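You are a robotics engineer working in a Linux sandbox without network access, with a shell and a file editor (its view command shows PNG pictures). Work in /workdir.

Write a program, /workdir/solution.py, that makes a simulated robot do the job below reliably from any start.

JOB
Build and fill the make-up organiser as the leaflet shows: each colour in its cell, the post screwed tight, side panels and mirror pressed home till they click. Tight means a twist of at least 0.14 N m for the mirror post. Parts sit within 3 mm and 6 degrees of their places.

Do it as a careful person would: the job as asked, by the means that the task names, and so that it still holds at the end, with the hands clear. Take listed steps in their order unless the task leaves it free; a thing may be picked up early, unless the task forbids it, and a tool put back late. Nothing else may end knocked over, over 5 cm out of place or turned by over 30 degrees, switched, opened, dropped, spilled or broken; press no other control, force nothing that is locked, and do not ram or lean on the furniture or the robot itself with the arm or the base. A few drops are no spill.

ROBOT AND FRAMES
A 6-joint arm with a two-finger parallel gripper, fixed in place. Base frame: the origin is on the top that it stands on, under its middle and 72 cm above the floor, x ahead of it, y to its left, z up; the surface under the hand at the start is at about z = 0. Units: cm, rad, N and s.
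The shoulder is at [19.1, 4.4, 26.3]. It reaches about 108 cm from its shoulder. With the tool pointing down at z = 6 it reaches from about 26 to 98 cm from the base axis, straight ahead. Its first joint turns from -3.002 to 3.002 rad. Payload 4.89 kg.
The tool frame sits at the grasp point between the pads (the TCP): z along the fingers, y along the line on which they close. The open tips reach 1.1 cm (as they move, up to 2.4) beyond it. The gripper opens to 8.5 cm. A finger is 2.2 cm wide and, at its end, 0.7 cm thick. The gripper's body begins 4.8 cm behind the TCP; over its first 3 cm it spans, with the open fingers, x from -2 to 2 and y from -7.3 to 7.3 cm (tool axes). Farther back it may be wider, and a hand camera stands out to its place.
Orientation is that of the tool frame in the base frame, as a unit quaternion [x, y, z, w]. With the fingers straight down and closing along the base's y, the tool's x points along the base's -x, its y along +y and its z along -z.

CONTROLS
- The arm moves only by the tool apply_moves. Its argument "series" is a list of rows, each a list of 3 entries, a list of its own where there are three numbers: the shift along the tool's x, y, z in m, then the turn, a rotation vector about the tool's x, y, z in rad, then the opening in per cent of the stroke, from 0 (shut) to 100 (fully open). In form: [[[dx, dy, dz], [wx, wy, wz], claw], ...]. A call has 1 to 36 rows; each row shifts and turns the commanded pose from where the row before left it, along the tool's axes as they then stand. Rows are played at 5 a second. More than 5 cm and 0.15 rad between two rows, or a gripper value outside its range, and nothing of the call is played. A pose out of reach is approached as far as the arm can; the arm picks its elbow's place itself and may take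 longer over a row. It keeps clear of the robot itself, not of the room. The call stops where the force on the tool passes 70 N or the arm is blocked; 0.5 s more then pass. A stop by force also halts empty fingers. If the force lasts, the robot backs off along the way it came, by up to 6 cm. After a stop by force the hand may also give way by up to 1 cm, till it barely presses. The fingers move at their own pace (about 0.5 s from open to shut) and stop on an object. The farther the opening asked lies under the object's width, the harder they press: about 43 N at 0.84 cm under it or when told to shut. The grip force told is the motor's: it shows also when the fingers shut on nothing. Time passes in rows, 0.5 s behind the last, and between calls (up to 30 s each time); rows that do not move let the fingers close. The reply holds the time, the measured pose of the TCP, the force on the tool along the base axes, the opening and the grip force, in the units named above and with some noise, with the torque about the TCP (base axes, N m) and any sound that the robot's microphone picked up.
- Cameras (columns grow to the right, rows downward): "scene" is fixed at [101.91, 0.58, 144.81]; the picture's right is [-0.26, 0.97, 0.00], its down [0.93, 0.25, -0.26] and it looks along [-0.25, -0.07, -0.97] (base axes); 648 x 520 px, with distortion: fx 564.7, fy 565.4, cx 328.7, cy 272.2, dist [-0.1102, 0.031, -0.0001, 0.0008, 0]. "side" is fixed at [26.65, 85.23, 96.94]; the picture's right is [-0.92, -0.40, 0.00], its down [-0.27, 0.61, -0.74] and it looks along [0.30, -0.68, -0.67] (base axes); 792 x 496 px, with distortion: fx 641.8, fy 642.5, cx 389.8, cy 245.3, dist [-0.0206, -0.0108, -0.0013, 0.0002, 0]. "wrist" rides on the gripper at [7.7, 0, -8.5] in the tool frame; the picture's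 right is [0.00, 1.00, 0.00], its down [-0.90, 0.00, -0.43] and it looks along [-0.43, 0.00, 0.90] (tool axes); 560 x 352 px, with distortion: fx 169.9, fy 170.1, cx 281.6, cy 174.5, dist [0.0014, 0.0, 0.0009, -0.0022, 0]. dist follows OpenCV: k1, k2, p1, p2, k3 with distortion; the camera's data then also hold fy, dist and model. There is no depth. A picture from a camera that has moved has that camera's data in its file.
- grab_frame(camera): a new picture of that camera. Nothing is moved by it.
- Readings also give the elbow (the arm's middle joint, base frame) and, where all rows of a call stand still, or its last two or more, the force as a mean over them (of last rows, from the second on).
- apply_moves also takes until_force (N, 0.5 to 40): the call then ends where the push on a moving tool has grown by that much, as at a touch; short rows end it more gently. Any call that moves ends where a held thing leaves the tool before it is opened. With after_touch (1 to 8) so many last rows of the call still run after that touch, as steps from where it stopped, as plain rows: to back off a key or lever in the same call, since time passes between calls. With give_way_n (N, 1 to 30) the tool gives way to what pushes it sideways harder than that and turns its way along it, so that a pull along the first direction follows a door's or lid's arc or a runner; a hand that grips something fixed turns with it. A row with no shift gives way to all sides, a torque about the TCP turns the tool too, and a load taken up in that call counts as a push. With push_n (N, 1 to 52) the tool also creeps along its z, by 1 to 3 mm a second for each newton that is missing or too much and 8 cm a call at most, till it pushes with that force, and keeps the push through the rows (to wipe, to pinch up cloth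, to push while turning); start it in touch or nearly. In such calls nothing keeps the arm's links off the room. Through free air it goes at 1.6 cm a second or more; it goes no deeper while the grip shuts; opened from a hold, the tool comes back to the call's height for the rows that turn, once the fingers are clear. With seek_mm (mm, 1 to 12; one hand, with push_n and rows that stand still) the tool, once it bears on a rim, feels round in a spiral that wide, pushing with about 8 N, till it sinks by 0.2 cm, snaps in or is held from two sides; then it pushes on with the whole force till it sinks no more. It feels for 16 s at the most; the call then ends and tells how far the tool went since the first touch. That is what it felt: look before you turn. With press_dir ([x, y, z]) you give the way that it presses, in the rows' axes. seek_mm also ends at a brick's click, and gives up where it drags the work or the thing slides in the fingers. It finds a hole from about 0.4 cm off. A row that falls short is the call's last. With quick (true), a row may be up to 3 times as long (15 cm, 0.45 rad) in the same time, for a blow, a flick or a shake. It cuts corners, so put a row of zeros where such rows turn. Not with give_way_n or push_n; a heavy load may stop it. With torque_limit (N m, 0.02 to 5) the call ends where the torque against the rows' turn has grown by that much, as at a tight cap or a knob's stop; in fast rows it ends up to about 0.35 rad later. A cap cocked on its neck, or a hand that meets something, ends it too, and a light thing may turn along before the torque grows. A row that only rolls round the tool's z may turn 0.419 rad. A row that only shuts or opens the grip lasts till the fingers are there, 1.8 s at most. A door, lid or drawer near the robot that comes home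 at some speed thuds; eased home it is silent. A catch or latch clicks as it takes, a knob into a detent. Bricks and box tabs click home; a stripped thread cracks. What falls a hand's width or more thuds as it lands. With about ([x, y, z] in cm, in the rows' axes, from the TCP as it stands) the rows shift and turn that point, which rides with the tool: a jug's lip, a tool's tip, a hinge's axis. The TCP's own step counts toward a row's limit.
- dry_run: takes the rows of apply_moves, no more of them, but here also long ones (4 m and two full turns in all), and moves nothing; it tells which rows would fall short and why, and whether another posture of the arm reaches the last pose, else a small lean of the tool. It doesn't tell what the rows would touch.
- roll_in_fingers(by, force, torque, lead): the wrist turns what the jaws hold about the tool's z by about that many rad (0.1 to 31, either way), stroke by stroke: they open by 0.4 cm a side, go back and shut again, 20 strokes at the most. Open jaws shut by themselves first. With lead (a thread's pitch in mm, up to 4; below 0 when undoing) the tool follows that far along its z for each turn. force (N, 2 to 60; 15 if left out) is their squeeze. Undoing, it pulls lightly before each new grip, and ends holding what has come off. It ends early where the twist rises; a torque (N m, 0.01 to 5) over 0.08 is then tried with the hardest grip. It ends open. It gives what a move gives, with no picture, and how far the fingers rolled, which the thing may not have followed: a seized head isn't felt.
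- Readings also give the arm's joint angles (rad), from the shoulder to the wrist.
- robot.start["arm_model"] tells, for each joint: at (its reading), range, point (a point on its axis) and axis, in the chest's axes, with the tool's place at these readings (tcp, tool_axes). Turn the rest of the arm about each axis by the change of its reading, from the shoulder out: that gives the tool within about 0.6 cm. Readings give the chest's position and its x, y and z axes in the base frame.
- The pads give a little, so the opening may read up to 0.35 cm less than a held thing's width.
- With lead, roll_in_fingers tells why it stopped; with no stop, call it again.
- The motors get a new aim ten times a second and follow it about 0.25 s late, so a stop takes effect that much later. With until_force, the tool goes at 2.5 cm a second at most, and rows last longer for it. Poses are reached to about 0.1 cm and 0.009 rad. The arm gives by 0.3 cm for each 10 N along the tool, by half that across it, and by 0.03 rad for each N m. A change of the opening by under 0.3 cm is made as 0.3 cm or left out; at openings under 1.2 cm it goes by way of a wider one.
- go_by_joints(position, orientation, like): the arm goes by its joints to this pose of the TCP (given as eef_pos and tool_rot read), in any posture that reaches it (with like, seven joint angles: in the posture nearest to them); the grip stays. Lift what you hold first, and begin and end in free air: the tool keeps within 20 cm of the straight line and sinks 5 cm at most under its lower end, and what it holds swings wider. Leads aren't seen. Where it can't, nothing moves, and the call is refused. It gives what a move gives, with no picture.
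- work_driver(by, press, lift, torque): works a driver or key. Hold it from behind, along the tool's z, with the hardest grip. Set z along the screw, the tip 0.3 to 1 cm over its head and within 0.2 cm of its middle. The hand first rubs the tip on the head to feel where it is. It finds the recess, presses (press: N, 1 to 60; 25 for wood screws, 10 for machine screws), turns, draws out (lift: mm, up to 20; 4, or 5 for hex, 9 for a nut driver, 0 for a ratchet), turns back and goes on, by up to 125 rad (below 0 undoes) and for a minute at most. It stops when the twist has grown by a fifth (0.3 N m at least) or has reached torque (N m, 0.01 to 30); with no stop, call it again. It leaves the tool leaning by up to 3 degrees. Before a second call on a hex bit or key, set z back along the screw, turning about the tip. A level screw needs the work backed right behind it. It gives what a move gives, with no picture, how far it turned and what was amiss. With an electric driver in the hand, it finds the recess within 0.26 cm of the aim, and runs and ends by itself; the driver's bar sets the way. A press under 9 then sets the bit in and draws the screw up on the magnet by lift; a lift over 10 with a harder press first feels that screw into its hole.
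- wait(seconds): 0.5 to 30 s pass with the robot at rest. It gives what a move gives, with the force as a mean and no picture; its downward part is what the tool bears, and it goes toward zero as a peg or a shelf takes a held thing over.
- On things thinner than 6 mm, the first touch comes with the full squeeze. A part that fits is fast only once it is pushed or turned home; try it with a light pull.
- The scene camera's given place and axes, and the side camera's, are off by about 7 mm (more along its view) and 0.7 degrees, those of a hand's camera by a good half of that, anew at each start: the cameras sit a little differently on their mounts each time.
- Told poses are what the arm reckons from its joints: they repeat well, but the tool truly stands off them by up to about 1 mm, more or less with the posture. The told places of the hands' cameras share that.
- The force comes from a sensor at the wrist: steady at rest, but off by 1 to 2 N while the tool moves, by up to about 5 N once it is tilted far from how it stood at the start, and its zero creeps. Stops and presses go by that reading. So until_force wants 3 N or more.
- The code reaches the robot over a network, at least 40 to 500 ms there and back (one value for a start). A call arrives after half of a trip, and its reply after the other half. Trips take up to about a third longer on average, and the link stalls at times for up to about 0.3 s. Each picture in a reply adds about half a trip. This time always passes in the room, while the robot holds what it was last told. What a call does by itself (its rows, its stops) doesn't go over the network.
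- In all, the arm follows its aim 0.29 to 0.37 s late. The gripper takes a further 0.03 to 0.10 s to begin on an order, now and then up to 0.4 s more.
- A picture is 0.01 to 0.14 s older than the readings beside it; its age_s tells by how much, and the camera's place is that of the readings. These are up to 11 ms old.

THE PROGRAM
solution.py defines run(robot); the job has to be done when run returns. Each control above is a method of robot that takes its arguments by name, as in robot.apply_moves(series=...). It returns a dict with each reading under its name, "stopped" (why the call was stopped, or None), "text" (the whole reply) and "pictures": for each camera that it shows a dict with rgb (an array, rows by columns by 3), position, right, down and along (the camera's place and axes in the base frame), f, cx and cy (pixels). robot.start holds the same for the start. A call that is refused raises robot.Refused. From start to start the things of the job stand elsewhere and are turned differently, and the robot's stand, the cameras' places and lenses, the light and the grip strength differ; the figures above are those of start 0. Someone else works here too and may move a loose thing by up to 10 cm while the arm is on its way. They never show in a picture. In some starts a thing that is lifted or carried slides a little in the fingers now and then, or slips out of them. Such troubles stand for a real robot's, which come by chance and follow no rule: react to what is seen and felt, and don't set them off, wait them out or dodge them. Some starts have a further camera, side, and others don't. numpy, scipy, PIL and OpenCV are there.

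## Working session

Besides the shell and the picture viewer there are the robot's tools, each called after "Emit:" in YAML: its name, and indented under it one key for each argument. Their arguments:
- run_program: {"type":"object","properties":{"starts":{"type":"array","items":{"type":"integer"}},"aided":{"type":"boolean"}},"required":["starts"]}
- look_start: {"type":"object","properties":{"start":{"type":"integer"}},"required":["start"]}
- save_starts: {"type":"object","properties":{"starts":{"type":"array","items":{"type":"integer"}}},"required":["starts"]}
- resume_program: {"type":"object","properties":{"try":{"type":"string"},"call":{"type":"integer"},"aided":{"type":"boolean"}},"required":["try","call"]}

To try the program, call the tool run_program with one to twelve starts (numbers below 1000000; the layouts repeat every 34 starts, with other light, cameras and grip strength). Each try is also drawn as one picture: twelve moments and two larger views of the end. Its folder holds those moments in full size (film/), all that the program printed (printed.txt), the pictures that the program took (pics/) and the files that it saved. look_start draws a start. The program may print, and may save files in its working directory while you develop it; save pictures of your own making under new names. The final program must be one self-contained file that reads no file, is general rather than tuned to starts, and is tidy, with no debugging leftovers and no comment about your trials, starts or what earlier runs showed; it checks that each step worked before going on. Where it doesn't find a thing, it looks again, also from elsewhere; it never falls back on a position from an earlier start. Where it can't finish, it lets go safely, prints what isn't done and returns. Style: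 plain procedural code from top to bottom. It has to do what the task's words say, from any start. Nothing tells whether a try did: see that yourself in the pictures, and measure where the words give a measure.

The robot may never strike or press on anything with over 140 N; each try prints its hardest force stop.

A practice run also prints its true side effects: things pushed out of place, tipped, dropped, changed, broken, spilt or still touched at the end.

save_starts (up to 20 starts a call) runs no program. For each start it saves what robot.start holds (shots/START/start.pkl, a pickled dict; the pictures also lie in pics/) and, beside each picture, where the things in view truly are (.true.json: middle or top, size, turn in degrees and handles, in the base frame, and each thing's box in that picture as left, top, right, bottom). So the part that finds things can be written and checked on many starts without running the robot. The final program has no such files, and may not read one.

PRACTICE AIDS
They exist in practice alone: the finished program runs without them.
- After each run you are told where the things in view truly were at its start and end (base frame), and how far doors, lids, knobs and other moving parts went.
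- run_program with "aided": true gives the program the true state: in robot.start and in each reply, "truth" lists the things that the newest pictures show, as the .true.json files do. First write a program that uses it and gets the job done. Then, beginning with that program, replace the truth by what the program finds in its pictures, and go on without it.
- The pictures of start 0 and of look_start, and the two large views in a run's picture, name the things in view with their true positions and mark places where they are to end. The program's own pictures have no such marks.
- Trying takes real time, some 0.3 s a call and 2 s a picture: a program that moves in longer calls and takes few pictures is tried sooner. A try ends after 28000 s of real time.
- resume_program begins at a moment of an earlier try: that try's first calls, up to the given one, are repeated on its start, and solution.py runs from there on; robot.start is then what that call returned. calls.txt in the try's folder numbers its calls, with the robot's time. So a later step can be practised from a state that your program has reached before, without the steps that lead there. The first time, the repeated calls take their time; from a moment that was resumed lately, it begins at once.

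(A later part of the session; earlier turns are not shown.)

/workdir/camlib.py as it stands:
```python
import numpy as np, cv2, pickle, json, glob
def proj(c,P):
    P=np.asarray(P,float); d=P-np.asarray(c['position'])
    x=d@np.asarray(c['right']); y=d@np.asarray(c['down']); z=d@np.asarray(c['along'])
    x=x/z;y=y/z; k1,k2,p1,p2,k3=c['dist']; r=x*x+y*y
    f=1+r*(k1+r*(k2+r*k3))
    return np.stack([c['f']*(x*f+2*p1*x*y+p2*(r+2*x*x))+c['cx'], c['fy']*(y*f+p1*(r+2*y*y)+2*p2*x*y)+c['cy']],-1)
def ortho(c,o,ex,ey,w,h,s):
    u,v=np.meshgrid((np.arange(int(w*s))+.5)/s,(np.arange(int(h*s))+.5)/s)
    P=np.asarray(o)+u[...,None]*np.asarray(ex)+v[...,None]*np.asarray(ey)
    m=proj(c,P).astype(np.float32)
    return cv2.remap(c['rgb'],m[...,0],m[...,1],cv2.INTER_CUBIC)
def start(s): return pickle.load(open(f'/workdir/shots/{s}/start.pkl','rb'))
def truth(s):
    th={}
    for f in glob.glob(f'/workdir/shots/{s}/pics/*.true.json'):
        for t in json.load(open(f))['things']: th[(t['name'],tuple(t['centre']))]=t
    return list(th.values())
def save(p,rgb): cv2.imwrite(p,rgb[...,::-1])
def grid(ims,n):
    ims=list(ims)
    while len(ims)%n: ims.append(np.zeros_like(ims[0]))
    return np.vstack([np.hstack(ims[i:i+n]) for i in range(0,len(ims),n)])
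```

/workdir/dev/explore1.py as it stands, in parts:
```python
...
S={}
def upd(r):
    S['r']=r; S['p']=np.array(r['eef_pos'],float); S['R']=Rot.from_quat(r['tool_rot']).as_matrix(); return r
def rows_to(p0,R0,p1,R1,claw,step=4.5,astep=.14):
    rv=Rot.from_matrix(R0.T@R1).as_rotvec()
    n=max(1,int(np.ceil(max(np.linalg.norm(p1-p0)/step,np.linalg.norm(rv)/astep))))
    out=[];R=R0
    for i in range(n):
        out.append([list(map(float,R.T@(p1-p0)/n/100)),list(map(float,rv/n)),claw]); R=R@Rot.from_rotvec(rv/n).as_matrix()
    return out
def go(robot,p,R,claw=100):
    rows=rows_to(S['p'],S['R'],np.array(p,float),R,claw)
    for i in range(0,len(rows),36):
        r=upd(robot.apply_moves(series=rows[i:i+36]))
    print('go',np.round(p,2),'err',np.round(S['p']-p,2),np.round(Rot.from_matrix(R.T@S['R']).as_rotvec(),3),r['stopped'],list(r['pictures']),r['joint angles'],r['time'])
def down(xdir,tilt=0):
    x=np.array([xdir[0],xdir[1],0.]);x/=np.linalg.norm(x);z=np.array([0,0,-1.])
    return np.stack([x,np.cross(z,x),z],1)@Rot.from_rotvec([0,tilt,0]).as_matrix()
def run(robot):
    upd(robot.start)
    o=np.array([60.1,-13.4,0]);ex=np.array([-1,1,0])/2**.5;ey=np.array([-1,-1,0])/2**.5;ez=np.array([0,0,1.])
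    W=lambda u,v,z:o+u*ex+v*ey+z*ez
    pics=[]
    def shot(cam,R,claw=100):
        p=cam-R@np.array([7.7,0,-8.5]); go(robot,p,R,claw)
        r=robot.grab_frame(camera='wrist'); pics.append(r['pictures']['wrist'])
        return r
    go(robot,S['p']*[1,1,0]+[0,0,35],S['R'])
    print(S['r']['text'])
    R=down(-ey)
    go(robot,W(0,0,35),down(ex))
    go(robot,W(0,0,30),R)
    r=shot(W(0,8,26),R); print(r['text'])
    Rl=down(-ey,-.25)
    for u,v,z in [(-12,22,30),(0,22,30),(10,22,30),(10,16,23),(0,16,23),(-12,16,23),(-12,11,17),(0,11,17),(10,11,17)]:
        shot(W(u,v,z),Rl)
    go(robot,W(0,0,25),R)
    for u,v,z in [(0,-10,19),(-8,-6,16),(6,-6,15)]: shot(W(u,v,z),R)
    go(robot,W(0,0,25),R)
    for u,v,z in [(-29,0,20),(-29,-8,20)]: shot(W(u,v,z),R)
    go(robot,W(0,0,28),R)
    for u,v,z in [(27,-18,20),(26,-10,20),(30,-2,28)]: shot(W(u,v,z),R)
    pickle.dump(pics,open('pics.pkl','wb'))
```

View /tmp/a.png

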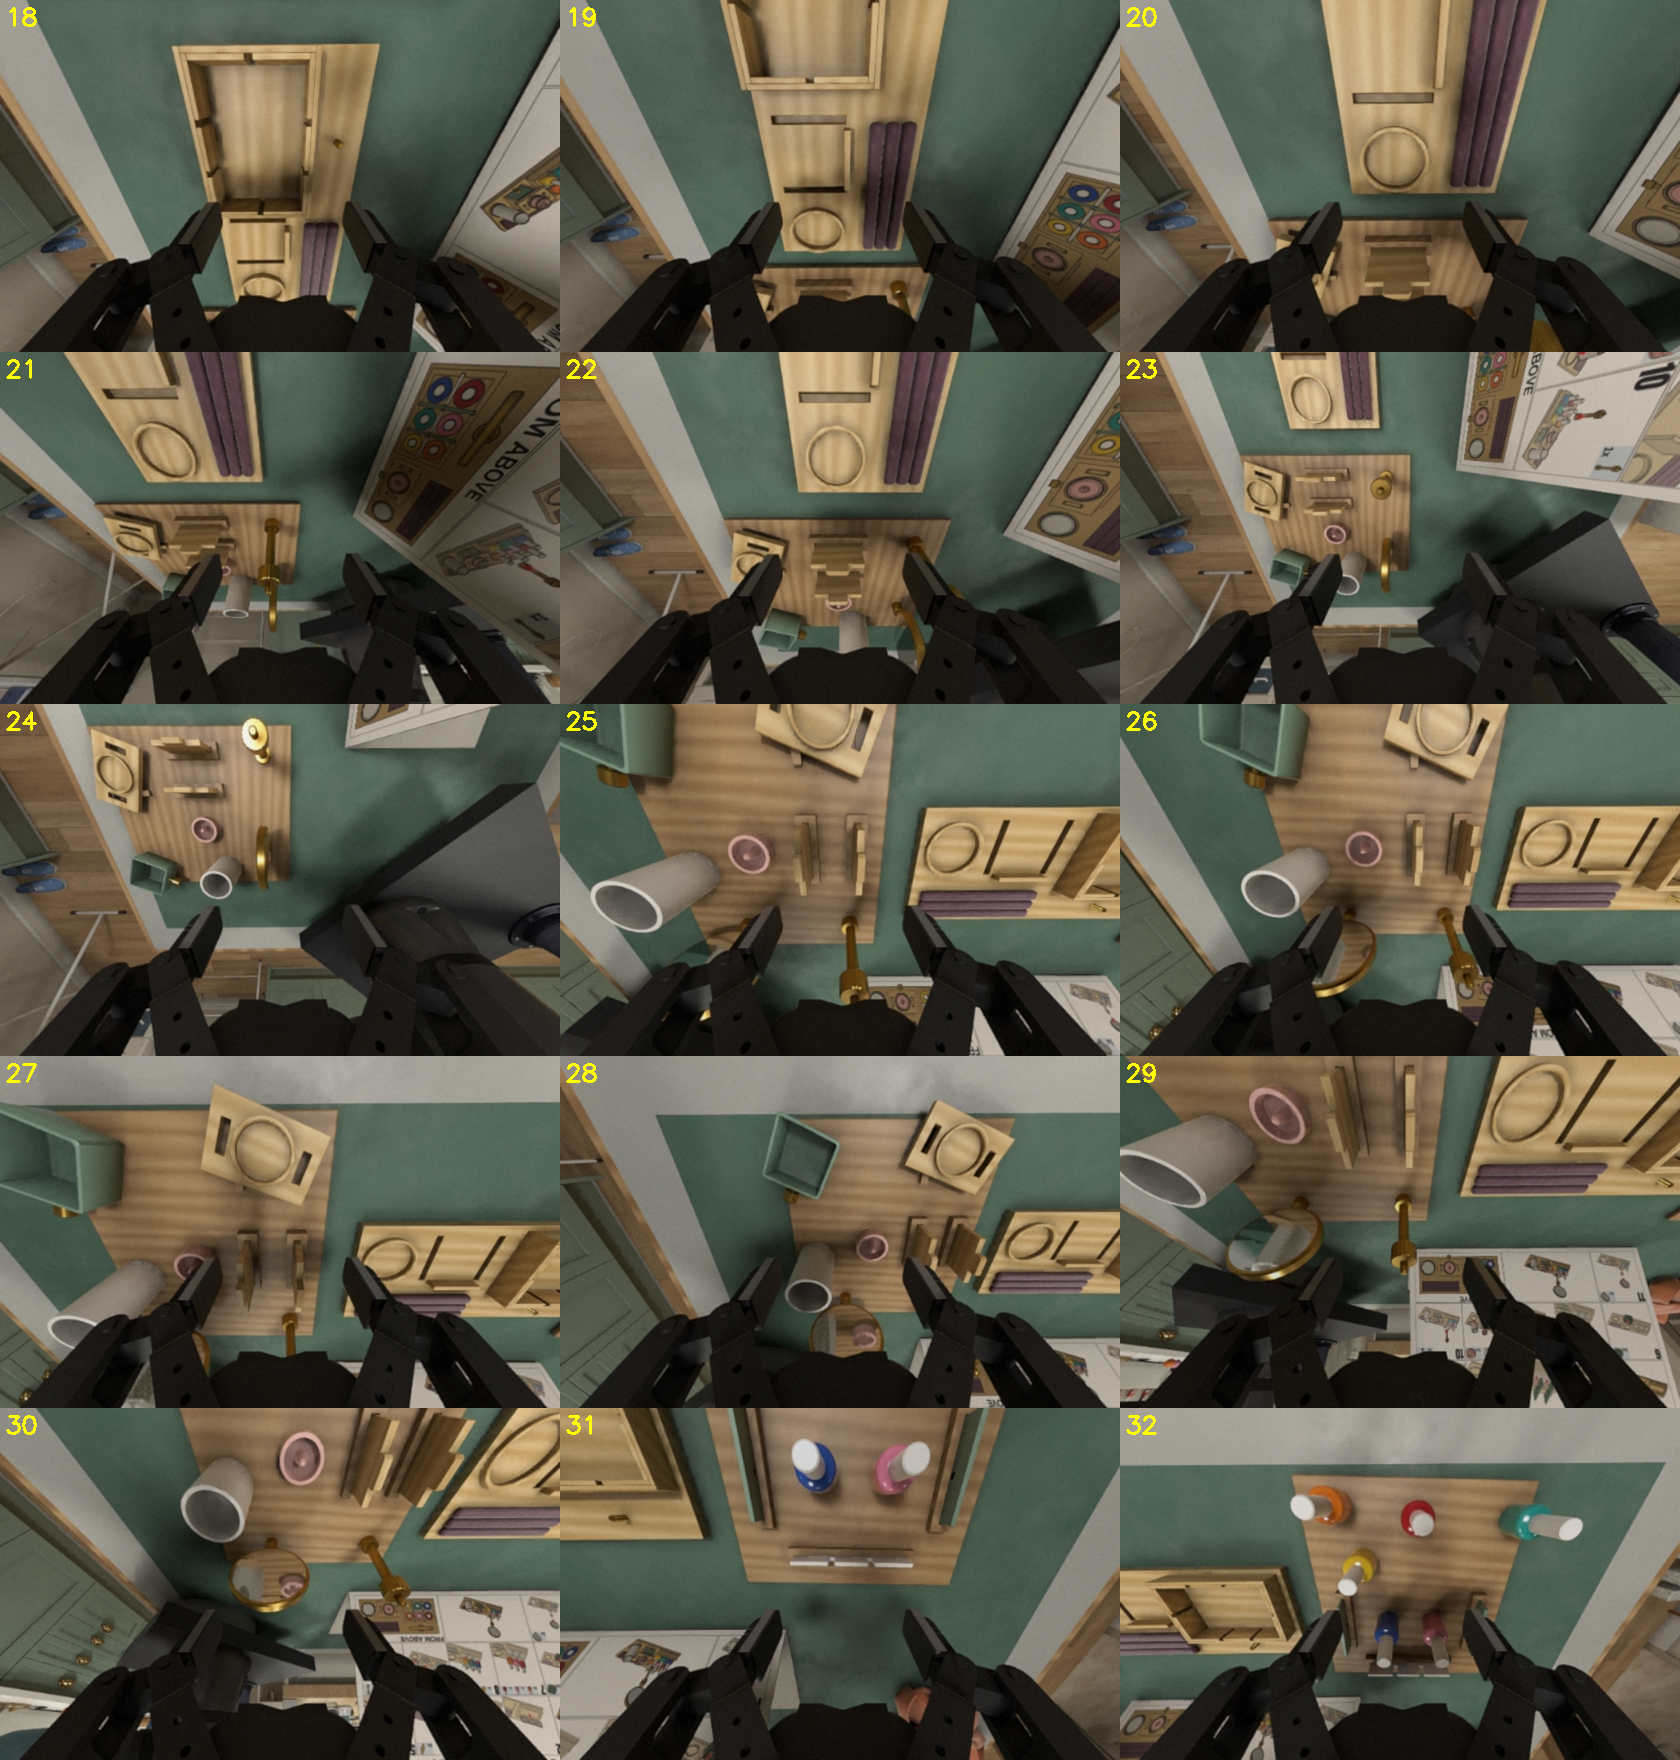

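```bash
cd /workdir; cat >> camlib.py <<'E'
O9=np.array([60.1,-13.4,0]);EX=np.array([-1,1,0])/2**.5;EY=np.array([-1,-1,0])/2**.5;EZ=np.array([0,0,1.])
def orth9(p,u0,u1,v0,v1,z,s,ticks=True):
    im=ortho(p,O9+u0*EX+v1*EY+z*EZ,EX,-EY,u1-u0,v1-v0,s).copy()
    if ticks:
        for u in range(int(np.ceil(u0)),int(u1)+1):
            x=int((u-u0)*s); cv2.line(im,(x,0),(x,8),(255,255,255)); cv2.putText(im,str(u),(x-8,22),0,.45,(255,255,255))
        for v in range(int(np.ceil(v0)),int(v1)+1):
            y=int((v1-v)*s); cv2.line(im,(0,y),(8,y),(255,255,255)); cv2.putText(im,str(v),(10,y+4),0,.45,(255,255,255))
    return im
E
python3 - <<'E'
from camlib import *
P=pickle.load(open('runs/006_start9/pics.pkl','rb'))
save('/tmp/a.png',np.vstack([np.hstack([orth9(P[0],-16,0,-8,8,3.6,55),orth9(P[3],-1,16,-8,8,1.2,55)]),np.hstack([orth9(P[7],-16,0,-8,8,3.6,55),orth9(P[10],-1,16,-8,8,1.2,55)])]))
E
```

```text
(no output)
```

View /tmp/a.png

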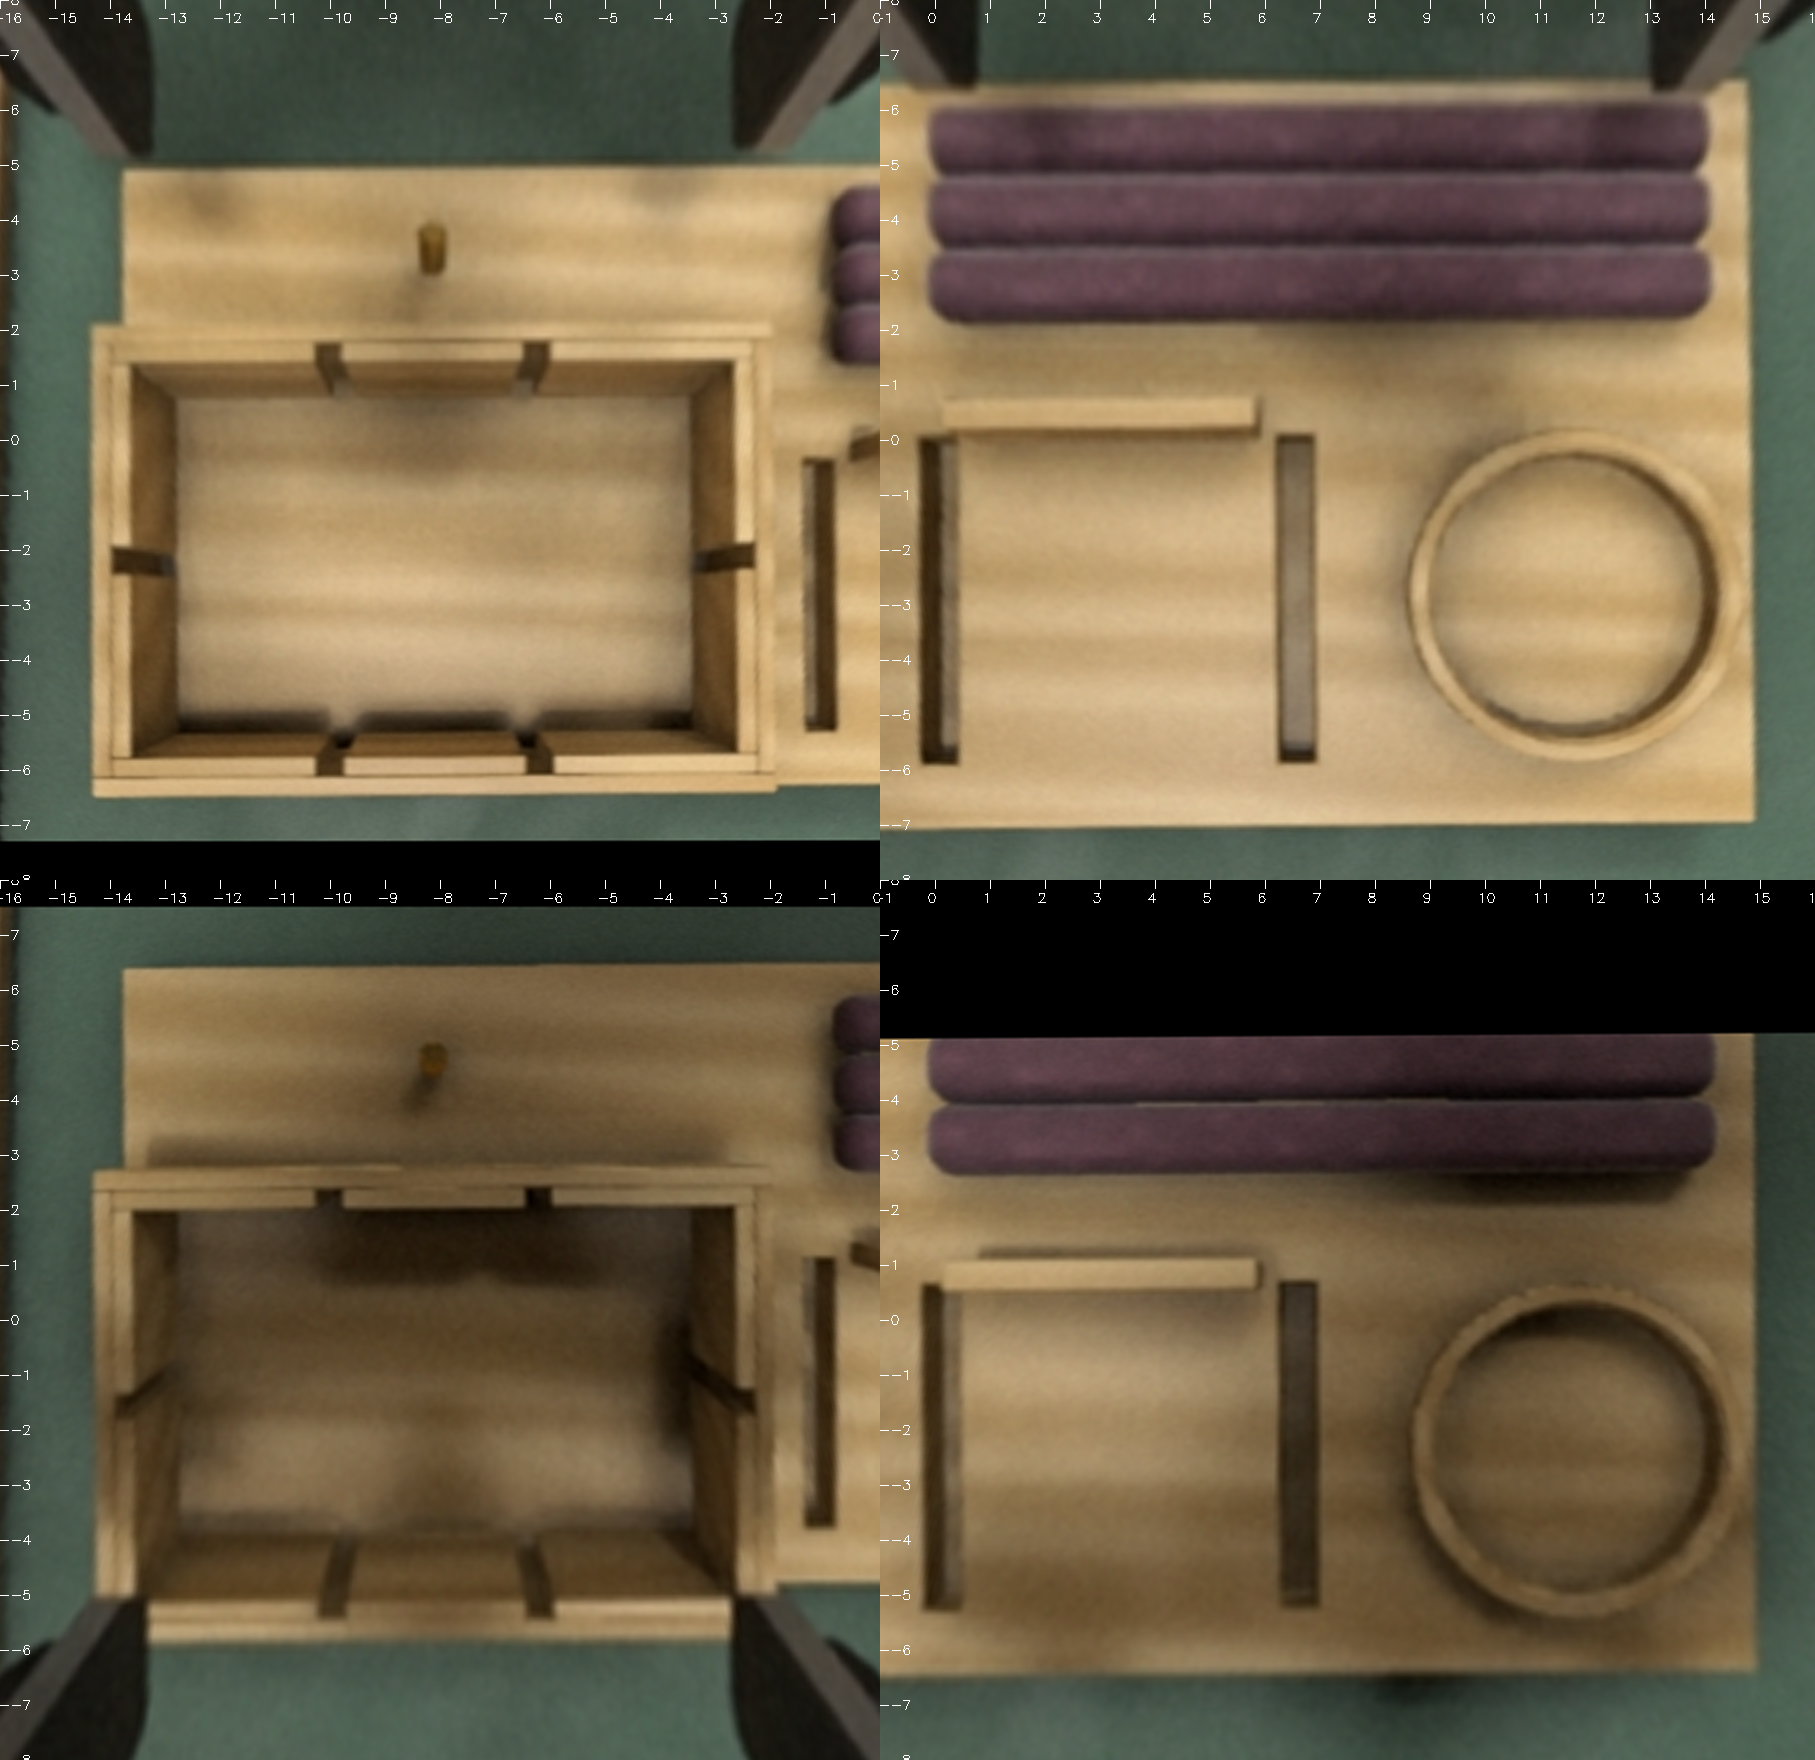

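```bash
cd /workdir; cat >> camlib.py <<'E'
def plane9(p,o,ea,eb,a0,a1,b0,b1,s,gain=1.3):
    W=lambda q:q[0]*EX+q[1]*EY+q[2]*EZ
    ea=W(ea);eb=W(eb);o=O9+W(o)
    im=ortho(p,o+a0*ea+b1*eb,ea,-eb,a1-a0,b1-b0,s)
    im=np.clip(im*float(gain),0,255).astype(np.uint8)
    for u in range(int(np.ceil(a0)),int(a1)+1):
        x=int((u-a0)*s); cv2.line(im,(x,0),(x,8),(255,255,255)); cv2.putText(im,str(u),(x-8,22),0,.45,(255,255,255))
    for v in range(int(np.ceil(b0)),int(b1)+1):
        y=int((b1-v)*s); cv2.line(im,(0,y),(8,y),(255,255,255)); cv2.putText(im,str(v),(10,y+4),0,.45,(255,255,255))
    return im
def zoom(p,x0,y0,w,h,s,gain=1.3):
    return cv2.resize(np.clip(p['rgb'][y0:y0+h,x0:x0+w]*float(gain),0,255).astype(np.uint8),None,fx=s,fy=s,interpolation=cv2.INTER_CUBIC)
E
python3 - <<'E'
from camlib import *
P=pickle.load(open('runs/006_start9/pics.pkl','rb'))
Q=pickle.load(open('runs/004_start9/pics.pkl','rb'))
Z=[zoom(P[29],90,120,150,120,4),zoom(P[29],220,115,150,120,4),zoom(P[30],90,110,150,120,4),
zoom(Q[10],0,210,150,120,4),zoom(Q[12],0,200,150,120,4),zoom(P[24],190,0,150,120,4),
zoom(Q[16],30,0,150,120,4),zoom(P[29],100,0,150,120,4),zoom(Q[11],400,120,150,120,4)]
save('/tmp/a.png',grid(Z,3))
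E
```

```text
(no output)
```

View /tmp/a.png

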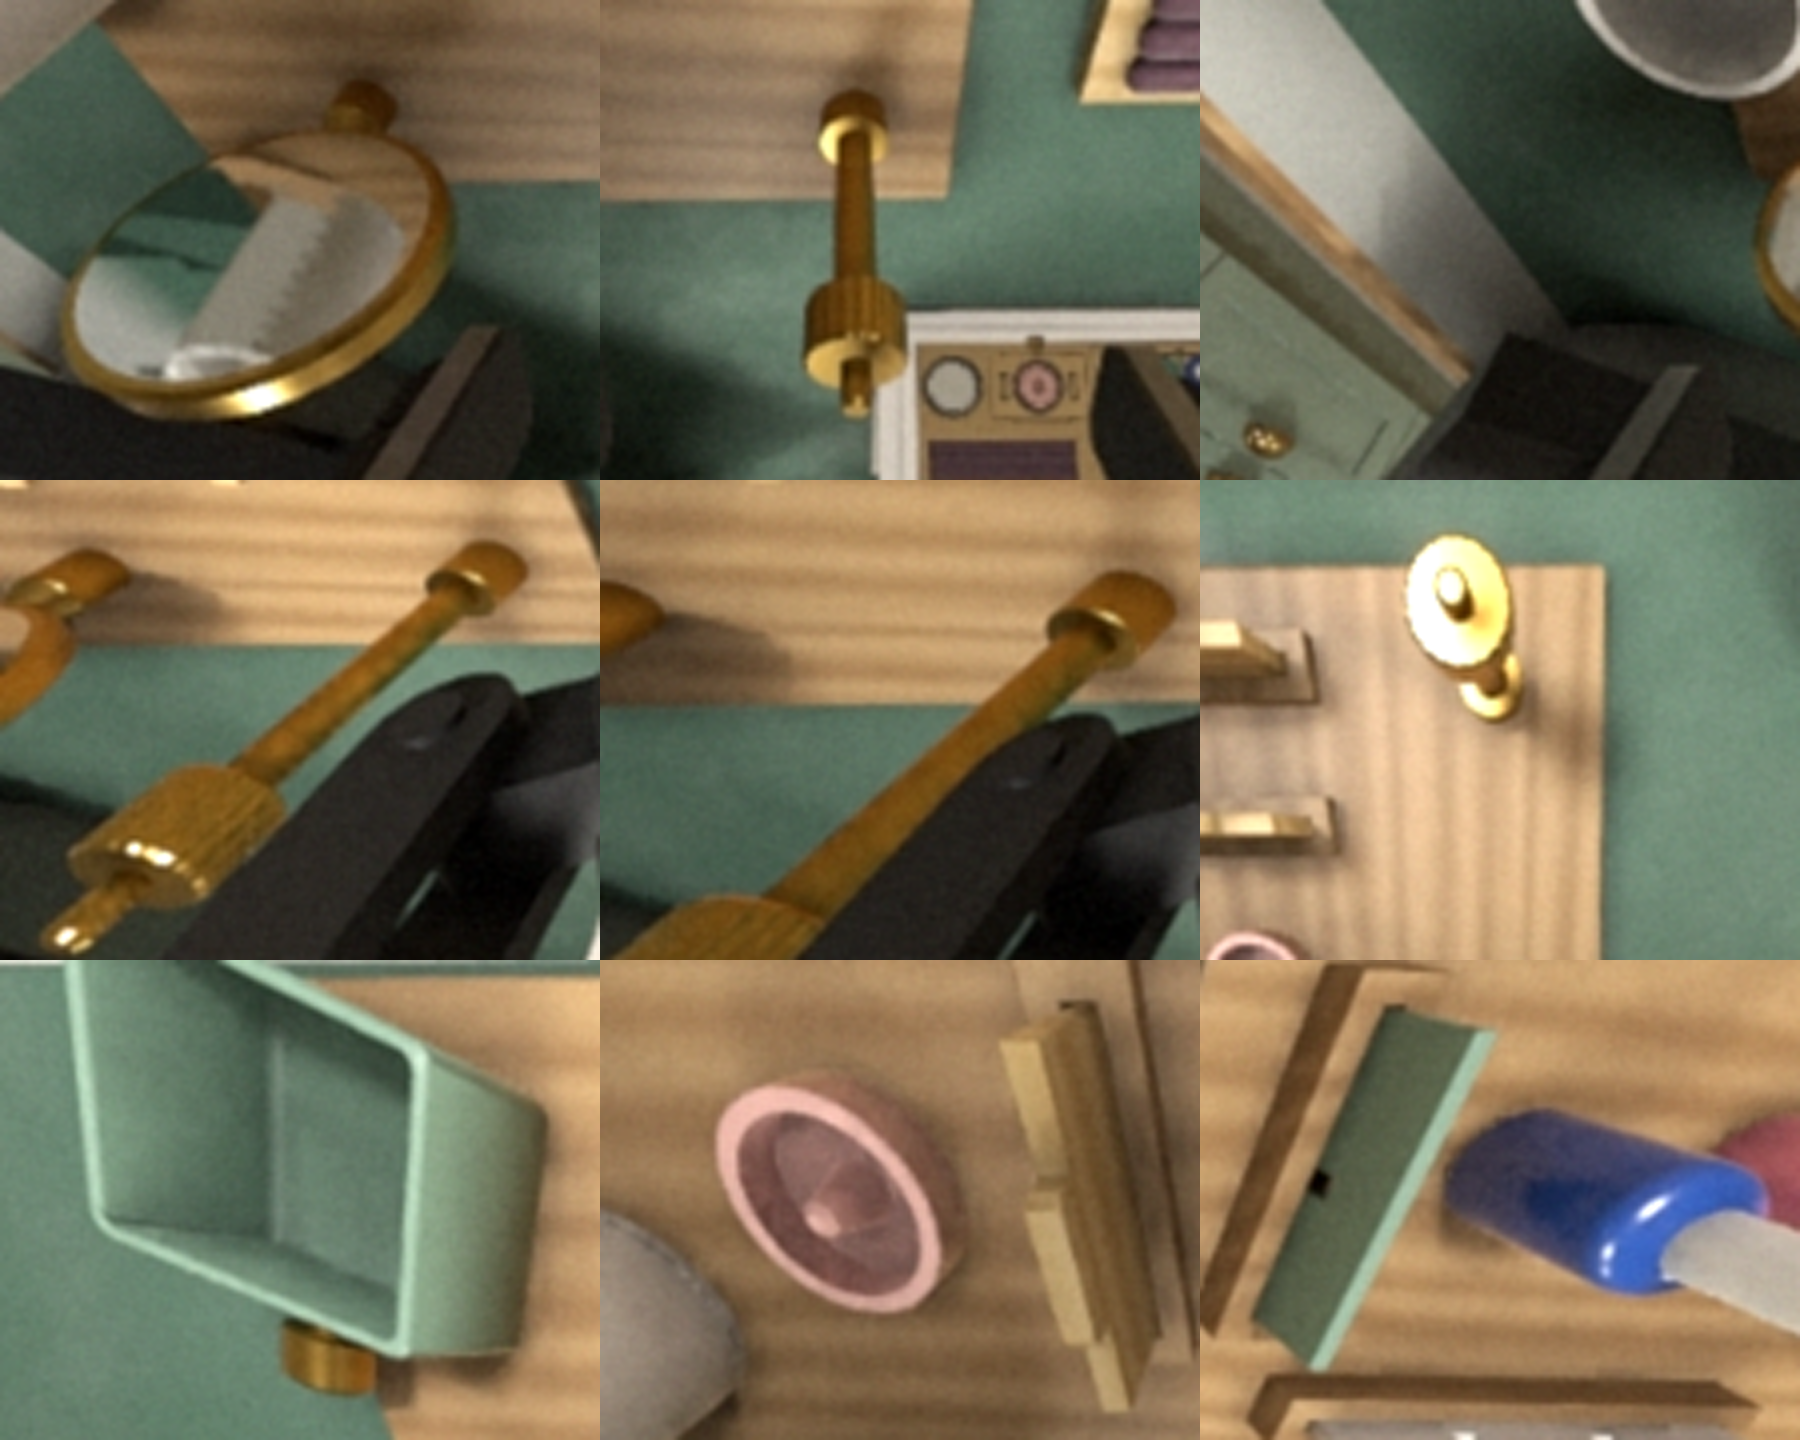

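```bash
cd /workdir; python3 - <<'E'
src=open('dev/explore1.py').read()
head=src[:src.index('def run(robot):')]
open('dev/explore3.py','w').write(head+'''
def run(robot):
    np.set_printoptions(suppress=True,linewidth=200)
    upd(robot.start)
    o=np.array([60.1,-13.4,0]);ex=np.array([-1,1,0])/2**.5;ey=np.array([-1,-1,0])/2**.5;ez=np.array([0,0,1.])
    W=lambda u,v,z:o+u*ex+v*ey+z*ez
    p=W(-8,-2,12);R=down(ex)
    def show(tag):
        r=S['r'];print(tag,np.round(R.T@(S['p']-p),2),np.round(Rot.from_matrix(R.T@S['R']).as_rotvec(),3),r['contact_force'],r['grip_width'],r['time'])
    go(robot,W(-8,-2,25),R);go(robot,p,R);show('arrive')
    Z=[[0,0,0],[0,0,0],100]
    for i in range(4): upd(robot.apply_moves(series=[Z])); show('zero')
    for i in range(2): upd(robot.wait(seconds=1)); show('wait')
    for i in range(6): upd(robot.apply_moves(series=[[[0,.0003,0],[0,0,0],100]])); show('+y.03')
    for i in range(6): upd(robot.apply_moves(series=[[[0,-.0003,0],[0,0,0],100]])); show('-y.03')
    for i in range(4): upd(robot.apply_moves(series=[[[.0005,0,0],[0,0,0],100]])); show('+x.05')
    for i in range(4): upd(robot.apply_moves(series=[[[-.0005,0,0],[0,0,0],100]])); show('-x.05')
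    for i in range(6): upd(robot.apply_moves(series=[[[0,0,.003],[0,0,0],100]])); show('+z.3')
    for i in range(3): upd(robot.apply_moves(series=[[[0,0,-.006],[0,0,0],100]])); show('-z.6')
    for i in range(5):
        rows=rows_to(S['p'],S['R'],p,R,100); upd(robot.apply_moves(series=rows+[Z]*2)); show('fix full')
    for i in range(5):
        rows=rows_to(S['p'],S['R'],p,R,100); rows=[[list(np.array(a)*.5),list(np.array(b)*.5),c] for a,b,c in rows]; upd(robot.apply_moves(series=rows)); show('fix half')
    for c in (50,20,10,5,0,5,10,14,18,25,100): upd(robot.apply_moves(series=[[[0,0,0],[0,0,0],c]])); show('claw%d'%c)
    print(S['r']['text'])
    r=robot.dry_run(series=[[[-.5,0,0],[0,0,0],100]]); print(r)
    r=robot.dry_run(series=[[[0.05,0,0],[0,0,0],100]]); print(r)
    r=robot.go_by_joints(position=[50,10,30],orientation=[0,1,0,0]); print(r['text'])
''')
E
cp dev/explore3.py solution.py
```

```text
(no output)
```

Emit:
run_program:
  starts: [9]
  aided: true

```text
start 9: the program ran to its end; ended at 65 s after 61 calls; force stops 0; side effects: none; picture: runs/007_start9/film.png
truly, at the start (base frame, cm): organiser base middle [60.1, -13.4, 1.8], turned 135.0 degrees; long divider middle [75.1, -40.7, 2.4], turned 133.0 degrees; short divider middle [86.4, -41.7, 2.4], turned -137.0 degrees; short divider middle [74.7, -29.3, 2.4], turned -137.0 degrees; nail varnish bottle middle [90.3, -26.2, 4.4], turned 133.0 degrees; nail varnish bottle middle [82.6, -37.7, 4.4], turned 133.0 degrees; nail varnish bottle middle [85.5, -19.9, 4.4], turned 85.0 degrees; nail varnish bottle middle [78.4, -33.3, 4.4], turned 133.0 degrees; nail varnish bottle middle [97.3, -33.8, 4.4], turned 13.0 degrees; nail varnish bottle middle [82.8,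 -25.5, 4.4], turned 165.0 degrees; top panel middle [52.3, 13.3, 2.4], turned 114.0 degrees; little drawer middle [40.3, 23.5, 2.8], turned -70.0 degrees; ring dish middle [39.1, 11.1, 2.2], turned 135.0 degrees; brush cup middle [32.2, 14.5, 4.5], turned 135.0 degrees; side panel middle [46.7, 3.5, 3.8], turned 135.0 degrees; side panel middle [43.1, 7.1, 3.8], turned 135.0 degrees
truly, at the end (base frame, cm): organiser base middle [60.1, -13.4, 1.8], turned 135.0 degrees; long divider middle [75.1, -40.7, 2.4], turned 133.0 degrees; short divider middle [86.4, -41.7, 2.4], turned -137.0 degrees; short divider middle [74.7, -29.3, 2.4], turned -137.0 degrees; nail varnish bottle middle [90.3, -26.2, 4.4], turned 133.0 degrees; nail varnish bottle middle [82.6, -37.7, 4.4], turned 133.0 degrees; nail varnish bottle middle [85.5, -19.9, 4.4], turned 85.0 degrees; nail varnish bottle middle [78.4, -33.3, 4.4], turned 133.0 degrees; nail varnish bottle middle [97.3, -33.8, 4.4], turned 13.0 degrees; nail varnish bottle middle [82.8, -25.5, 4.4], turned 165.0 degrees; top panel middle [52.3, 13.3, 2.4], turned 114.0 degrees; little drawer middle [40.3, 23.5, 2.8], turned -70.0 degrees; ring dish middle [39.1, 11.1, 2.2], turned 135.0 degrees; brush cup middle [32.2, 14.5, 4.5], turned 135.0 degrees; side panel middle [46.7, 3.5, 3.8], turned 135.0 degrees; side panel middle [43.1, 7.1, 3.8], turned 135.0 degrees
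 base', 'centre': [60.1, -13.4, 1.8], 'size': [29.6, 13.4, 3.6], 'yaw': 135.0, 'tilt': 0, 'foot_top_z': [0.0, 3.6]}, {'name': 'long divider', 'centre': [75.1, -40.7, 2.4], 'size': [11.6, 0.4, 3.0], 'yaw': 133.0, 'tilt': 0, 'foot_top_z': [0.9, 3.9]}, {'name': 'short divider', 'centre': [86.4, -41.7, 2.4], 'size': [7.8, 0.4, 3.0], 'yaw': -137.0, 'tilt': 0, 'foot_top_z': [0.9, 3.9]}, {'name': 'short divider', 'centre': [74.7, -29.3, 2.4], 'size': [7.8, 0.4, 3.0], 'yaw': -137.0, 'tilt': 0, 'foot_top_z': [0.9, 3.9]}, {'name': 'nail varnish bottle', 'centre': [90.3, -26.2, 4.4], 'size': [3.1, 3.1, 7.0], 'yaw': 133.0, 'tilt': 0, 'foot_top_z': [0.9, 7.9]}, {'name': 'nail varnish bottle', 'centre': [82.6, -37.7, 4.4], 'size': [3.1, 3.1, 7.0], 'yaw': 133.0, 'tilt': 0, 'foot_top_z': [0.9, 7.9]}, {'name': 'nail varnish bottle', 'centre': [85.5, -19.9, 4.4], 'size': [3.1, 3.1, 7.0], 'yaw': 85.0, 'tilt': 0, 'foot_top_z': [0.9, 7.9]}, {'name': 'nail varnish bottle', 'centre': [78.4, -33.3, 4.4], 'size': [3.1, 3.1, 7.0], 'yaw': 133.0, 'tilt': 0, 'foot_top_z': [0.9, 7.9]}, {'name': 'nail varnish bottle', 'centre': [97.3, -33.8, 4.4], 'size': [3.1, 3.1, 7.0], 'yaw': 13.0, 'tilt': 0, 'foot_top_z': [0.9, 7.9]}, {'name': 'nail varnish bottle', 'centre': [82.8, -25.5, 4.4], 'size': [3.1, 3.1, 7.0], 'yaw': 165.0, 'tilt': 0, 'foot_top_z': [0.9, 7.9]}, {'name': 'top panel', 'centre': [52.3, 13.3, 2.4], 'size': [8.8, 5.8, 1.4], 'yaw': 114.0, 'tilt': 0, 'foot_top_z': [1.7, 3.1]}, {'name': 'little drawer', 'centre': [40.3, 23.5, 2.8], 'size': [5.6, 7.4, 3.7], 'yaw': -70.0, 'tilt': 0, 'foot_top_z': [0.9, 4.6]}, {'name': 'ring dish', 'centre': [39.1, 11.1, 2.2], 'size': [4.0, 4.0, 2.6], 'yaw': 135.0, 'tilt': 0, 'foot_top_z': [0.9, 3.5]}, {'name': 'brush cup', 'centre': [32.2, 14.5, 4.5], 'size': [4.8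, 4.8, 7.2], 'yaw': 135.0, 'tilt': 0, 'foot_top_z': [0.9, 8.1]}, {'name': 'side panel', 'centre': [46.7, 3.5, 3.8], 'size': [0.6, 5.8, 5.8], 'yaw': 135.0, 'tilt': 0, 'foot_top_z': [0.9, 6.7]}, {'name': 'side panel', 'centre': [43.1, 7.1, 3.8], 'size': [0.6, 5.8, 5.8], 'yaw': 135.0, 'tilt': 0, 'foot_top_z': [0.9, 6.7]}], 'pictures': {}}
time: 65.2
eef_pos: [50.03, 9.92, 29.98]
tool_rot: [0.0, 1.0, 0.0, 0.001]
contact_force: [-0.5, -0.4, 0.3]
wrist_torque: [0.06, -0.07, 0.01]
grip_width: 8.53
finger_force: 0.1
joint angles: [-0.08, -0.08, 0.0, 2.03, 1.951, 1.571, -0.08]
elbow: [2.7, 0.98, 68.7]
chest position: [0.01, 0.0, 26.29]
chest axes: [[1.0, 0.0, 0.0], [0.0, 1.0, 0.0], [0.0, 0.0, 1.0]]
```

```bash
cd /workdir; cat $(ls -d runs/* | tail -1)/printed.txt | cut -c1-700
```

```text
go [ 67.17 -17.64  25.  ] err [-0.    0.04 -0.01] [ 0.002 -0.001 -0.004] None [] [-0.492, 0.4, 0.0, 1.597, 1.997, 1.573, 0.29] 2.8
go [ 67.17 -17.64  12.  ] err [ 0.01 -0.06  0.04] [ 0.001 -0.003  0.005] None [] [-0.494, 0.567, 0.0, 1.728, 2.297, 1.571, 0.298] 5.0
arrive [-0.05 -0.03 -0.04] [ 0.001 -0.003  0.005] [-0.9, -0.2, 0.3] 8.53 5.0
zero [-0.05 -0.03 -0.04] [ 0.001 -0.003  0.005] [-1.0, -0.1, 0.2] 8.53 5.9
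zero [-0.05 -0.03 -0.04] [ 0.001 -0.003  0.005] [-0.9, -0.1, 0.3] 8.53 6.8
zero [-0.05 -0.03 -0.04] [ 0.001 -0.003  0.005] [-0.9, -0.1, 0.4] 8.53 7.7
zero [-0.05 -0.03 -0.04] [ 0.001 -0.003  0.005] [-0.9, -0.2, 0.4] 8.53 8.6
wait [-0.05 -0.03 -0.04] [ 0.001 -0.003  0.005] [-0.9, -0.2, 0.1] 8.53 10.2
wait [-0.05 -0.03 -0.04] [ 0.001 -0.003  0.005] [-0.9, -0.2, 0.1] 8.53 11.7
+y.03 [-0.05 -0.03 -0.04] [ 0.001 -0.003  0.005] [-0.8, -0.2, 0.2] 8.53 12.6
+y.03 [-0.05  0.06 -0.03] [ 0.001 -0.003  0.005] [-0.8, -0.3, 0.5] 8.53 13.5
+y.03 [-0.05  0.06 -0.03] [ 0.001 -0.003  0.005] [-0.8, -0.2, 0.4] 8.53 14.4
+y.03 [-0.05  0.06 -0.03] [ 0.001 -0.003  0.005] [-0.8, -0.1, 0.4] 8.53 15.3
+y.03 [-0.05  0.06 -0.03] [ 0.001 -0.003  0.005] [-0.8, 0.0, 0.4] 8.53 16.2
+y.03 [-0.    0.18 -0.04] [ 0.001 -0.003  0.005] [-0.7, -0.2, 0.3] 8.53 17.1
-y.03 [-0.    0.18 -0.04] [ 0.001 -0.003  0.005] [-0.7, -0.1, 0.3] 8.53 18.0
-y.03 [-0.05  0.06 -0.04] [ 0.001 -0.003  0.005] [-0.1, 0.2, 0.0] 8.53 18.9
-y.03 [-0.05  0.06 -0.04] [ 0.001 -0.003  0.005] [-0.1, 0.4, -0.1] 8.53 19.8
-y.03 [-0.05  0.06 -0.04] [ 0.001 -0.003  0.005] [-0.1, 0.3, 0.1] 8.53 20.7
-y.03 [-0.05 -0.04 -0.03] [ 0.001 -0.003  0.005] [-0.5, -0.3, -0.1] 8.53 21.6
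-y.03 [-0.05 -0.04 -0.03] [ 0.001 -0.003  0.005] [-0.4, -0.3, 0.0] 8.53 22.5
+x.05 [ 0.02 -0.07 -0.04] [ 0.001 -0.003  0.005] [-0.4, 0.1, -0.1] 8.53 23.4
+x.05 [ 0.02 -0.07 -0.04] [ 0.001 -0.003  0.005] [-0.2, 0.0, -0.1] 8.53 24.3
+x.05 [ 0.13 -0.08 -0.04] [ 0.001 -0.003  0.005] [-0.2, -0.3, -0.3] 8.53 25.2
+x.05 [ 0.15  0.02 -0.03] [ 0.001 -0.003  0.005] [-0.8, -0.3, -0.6] 8.53 26.1
-x.05 [ 0.15  0.02 -0.02] [ 0.001 -0.003  0.005] [-0.7, -0.3, -0.6] 8.53 27.0
-x.05 [ 0.04 -0.03 -0.02] [ 0.001 -0.003  0.005] [-0.7, 0.4, 0.0] 8.53 27.9
-x.05 [ 0.05 -0.03 -0.03] [ 0.001 -0.003  0.005] [-0.6, 0.3, 0.0] 8.53 28.9
-x.05 [-0.05  0.    0.  ] [ 0.001 -0.003  0.005] [-0.6, -0.2, 0.0] 8.53 29.8
+z.3 [-0.08 -0.01  0.27] [ 0.001 -0.003  0.005] [-0.3, 0.6, 0.0] 8.53 30.6
+z.3 [-0.06 -0.02  0.58] [ 0.001 -0.003  0.005] [-0.9, 0.0, 0.1] 8.53 31.6
+z.3 [-0.03 -0.03  0.86] [ 0.001 -0.003  0.005] [0.0, 0.2, -0.1] 8.53 32.5
+z.3 [-0.05 -0.01  1.19] [ 0.001 -0.003  0.005] [-0.2, 0.0, 0.1] 8.53 33.4
+z.3 [-0.05  0.    1.48] [ 0.001 -0.003  0.005] [-0.8, 0.9, 0.4] 8.53 34.2
+z.3 [-0.06  0.01  1.79] [ 0.001 -0.003  0.005] [-0.4, 0.4, 0.2] 8.53 35.2
-z.6 [-0.05 -0.01  1.16] [ 0.001 -0.003  0.005] [-0.4, -0.2, -0.5] 8.53 36.1
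-z.6 [-0.06 -0.01  0.57] [ 0.    -0.004  0.005] [0.1, 0.2, -0.5] 8.53 37.0
-z.6 [-0.05 -0.01 -0.01] [ 0.001 -0.003  0.005] [-0.4, 0.3, -0.4] 8.53 37.9
fix full [-0.06 -0.01 -0.02] [ 0.002  0.006 -0.003] [-0.3, 0.2, -0.2] 8.53 39.2
fix full [ 0.07 -0.03 -0.04] [ 0.    -0.004 -0.004] [-0.4, -0.1, -0.5] 8.53 40.5
fix full [-0.03  0.02 -0.02] [-0.009 -0.001  0.005] [-0.7, 0.1, -0.4] 8.53 41.8
fix full [-0.03  0.03 -0.01] [0.002 0.006 0.005] [-0.5, 0.0, -0.3] 8.53 43.1
fix full [ 0.07 -0.01  0.1 ] [ 0.    -0.004 -0.004] [-0.6, -0.3, 0.1] 8.53 44.4
fix half [ 0.09 -0.01 -0.01] [ 0.    -0.004 -0.004] [-0.6, 0.0, 0.0] 8.53 45.3
fix half [-0.02  0.02  0.01] [ 0.    -0.004 -0.004] [-0.6, 0.4, -0.1] 8.53 46.2
fix half [-0.    0.02  0.03] [0.002 0.004 0.003] [-0.4, -0.2, 0.3] 8.53 47.1
fix half [-0.02  0.02  0.01] [0.002 0.004 0.003] [-0.3, -0.2, 0.3] 8.53 48.0
fix half [-0.02  0.02  0.02] [0.002 0.004 0.003] [-0.4, -0.5, 0.0] 8.53 48.9
claw50 [-0.05 -0.06  0.03] [ 0.002  0.004 -0.003] [-0.7, 0.1, -0.3] 4.28 50.2
claw20 [-0.05 -0.06  0.03] [ 0.002  0.004 -0.003] [-0.5, 0.0, -0.3] 1.68 51.3
claw10 [-0.04 -0.06  0.03] [ 0.    -0.004 -0.004] [-1.0, -0.1, 0.0] 0.76 52.4
claw5 [-0.03 -0.06  0.03] [ 0.    -0.004 -0.004] [-1.0, 0.0, -0.2] 0.36 53.9
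claw0 [-0.03 -0.06  0.03] [ 0.    -0.004 -0.004] [-0.9, 0.1, -0.1] 0.0 55.5
claw5 [-0.03 -0.06  0.04] [ 0.    -0.004 -0.004] [-0.6, -0.1, -0.3] 0.4 56.5
claw10 [-0.03 -0.06  0.04] [ 0.    -0.004 -0.004] [-0.7, -0.1, -0.1] 0.8 57.7
claw14 [-0.03 -0.06  0.05] [ 0.    -0.004 -0.004] [-0.8, -0.2, -0.2] 1.2 59.2
claw18 [-0.03 -0.06  0.05] [ 0.    -0.004 -0.004] [-0.8, 0.0, -0.4] 1.47 60.1
claw25 [-0.03 -0.06  0.05] [ 0.    -0.004 -0.004] [-0.7, 0.0, -0.4] 2.08 61.2
claw100 [-0.04 -0.06  0.02] [ 0.    -0.004 -0.004] [-0.4, -0.1, 0.3] 8.53 62.5
time: 62.5
eef_pos: [67.16, -17.71, 11.98]
tool_rot: [0.381, 0.925, -0.001, 0.002]
contact_force: [-0.4, -0.1, 0.3]
mean force: [-0.57, -0.11, 0.16]
wrist_torque: [0.01, -0.05, 0.01]
grip_width: 8.53
finger_force: 0.0
joint angles: [-0.494, 0.567, 0.0, 1.73, 2.3, 1.573, 0.29]
elbow: [26.42, -10.19, 62.2]
joints allow a turn about the tool's z of: [2.618, -3.316]
chest position: [0.01, 0.0, 26.29]
chest axes: [[1.0, 0.0, 0.0], [0.0, 1.0, 0.0], [0.0, 0.0, 1.0]]
{'stopped': None, 'text': 'would fall short: row 1 (row 1: joint 3 at its end (1 is at the shoulder); short by 18.8 cm and 0.0 rad; no clear posture reaches the last pose from here)', 'would fall short': 'row 1 (row 1: joint 3 at its end (1 is at the shoulder); short by 18.8 cm and 0.0 rad; no clear posture reaches the last pose from here)', 'truth': [{'name': 'organiser base', 'centre': [60.1, -13.4, 1.8], 'size': [29.6, 13.4, 3.6], 'yaw': 135.0, 'tilt': 0, 'foot_top_z': [0.0, 3.6]}, {'name': 'long divider', 'centre': [75.1, -40.7, 2.4], 'size': [11.6, 0.4, 3.0], 'yaw': 133.0, 'tilt': 0, 'foot_top_z': [0.9, 3.9]}, {'name': 'short divider', 'centre': [86.4, -41.7, 2.4], 'size': [7.8, 0.4, 3.
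{'stopped': None, 'text': 'every row is in reach', 'every row is in reach': '', 'truth': [{'name': 'organiser base', 'centre': [60.1, -13.4, 1.8], 'size': [29.6, 13.4, 3.6], 'yaw': 135.0, 'tilt': 0, 'foot_top_z': [0.0, 3.6]}, {'name': 'long divider', 'centre': [75.1, -40.7, 2.4], 'size': [11.6, 0.4, 3.0], 'yaw': 133.0, 'tilt': 0, 'foot_top_z': [0.9, 3.9]}, {'name': 'short divider', 'centre': [86.4, -41.7, 2.4], 'size': [7.8, 0.4, 3.0], 'yaw': -137.0, 'tilt': 0, 'foot_top_z': [0.9, 3.9]}, {'name': 'short divider', 'centre': [74.7, -29.3, 2.4], 'size': [7.8, 0.4, 3.0], 'yaw': -137.0, 'tilt': 0, 'foot_top_z': [0.9, 3.9]}, {'name': 'nail varnish bottle', 'centre': [90.3, -26.2, 4.4], 'size': [3.
time: 65.2
eef_pos: [50.03, 9.92, 29.98]
tool_rot: [0.0, 1.0, 0.0, 0.001]
contact_force: [-0.5, -0.4, 0.3]
wrist_torque: [0.06, -0.07, 0.01]
grip_width: 8.53
finger_force: 0.1
joint angles: [-0.08, -0.08, 0.0, 2.03, 1.951, 1.571, -0.08]
elbow: [2.7, 0.98, 68.7]
chest position: [0.01, 0.0, 26.29]
chest axes: [[1.0, 0.0, 0.0], [0.0, 1.0, 0.0], [0.0, 0.0, 1.0]]
```

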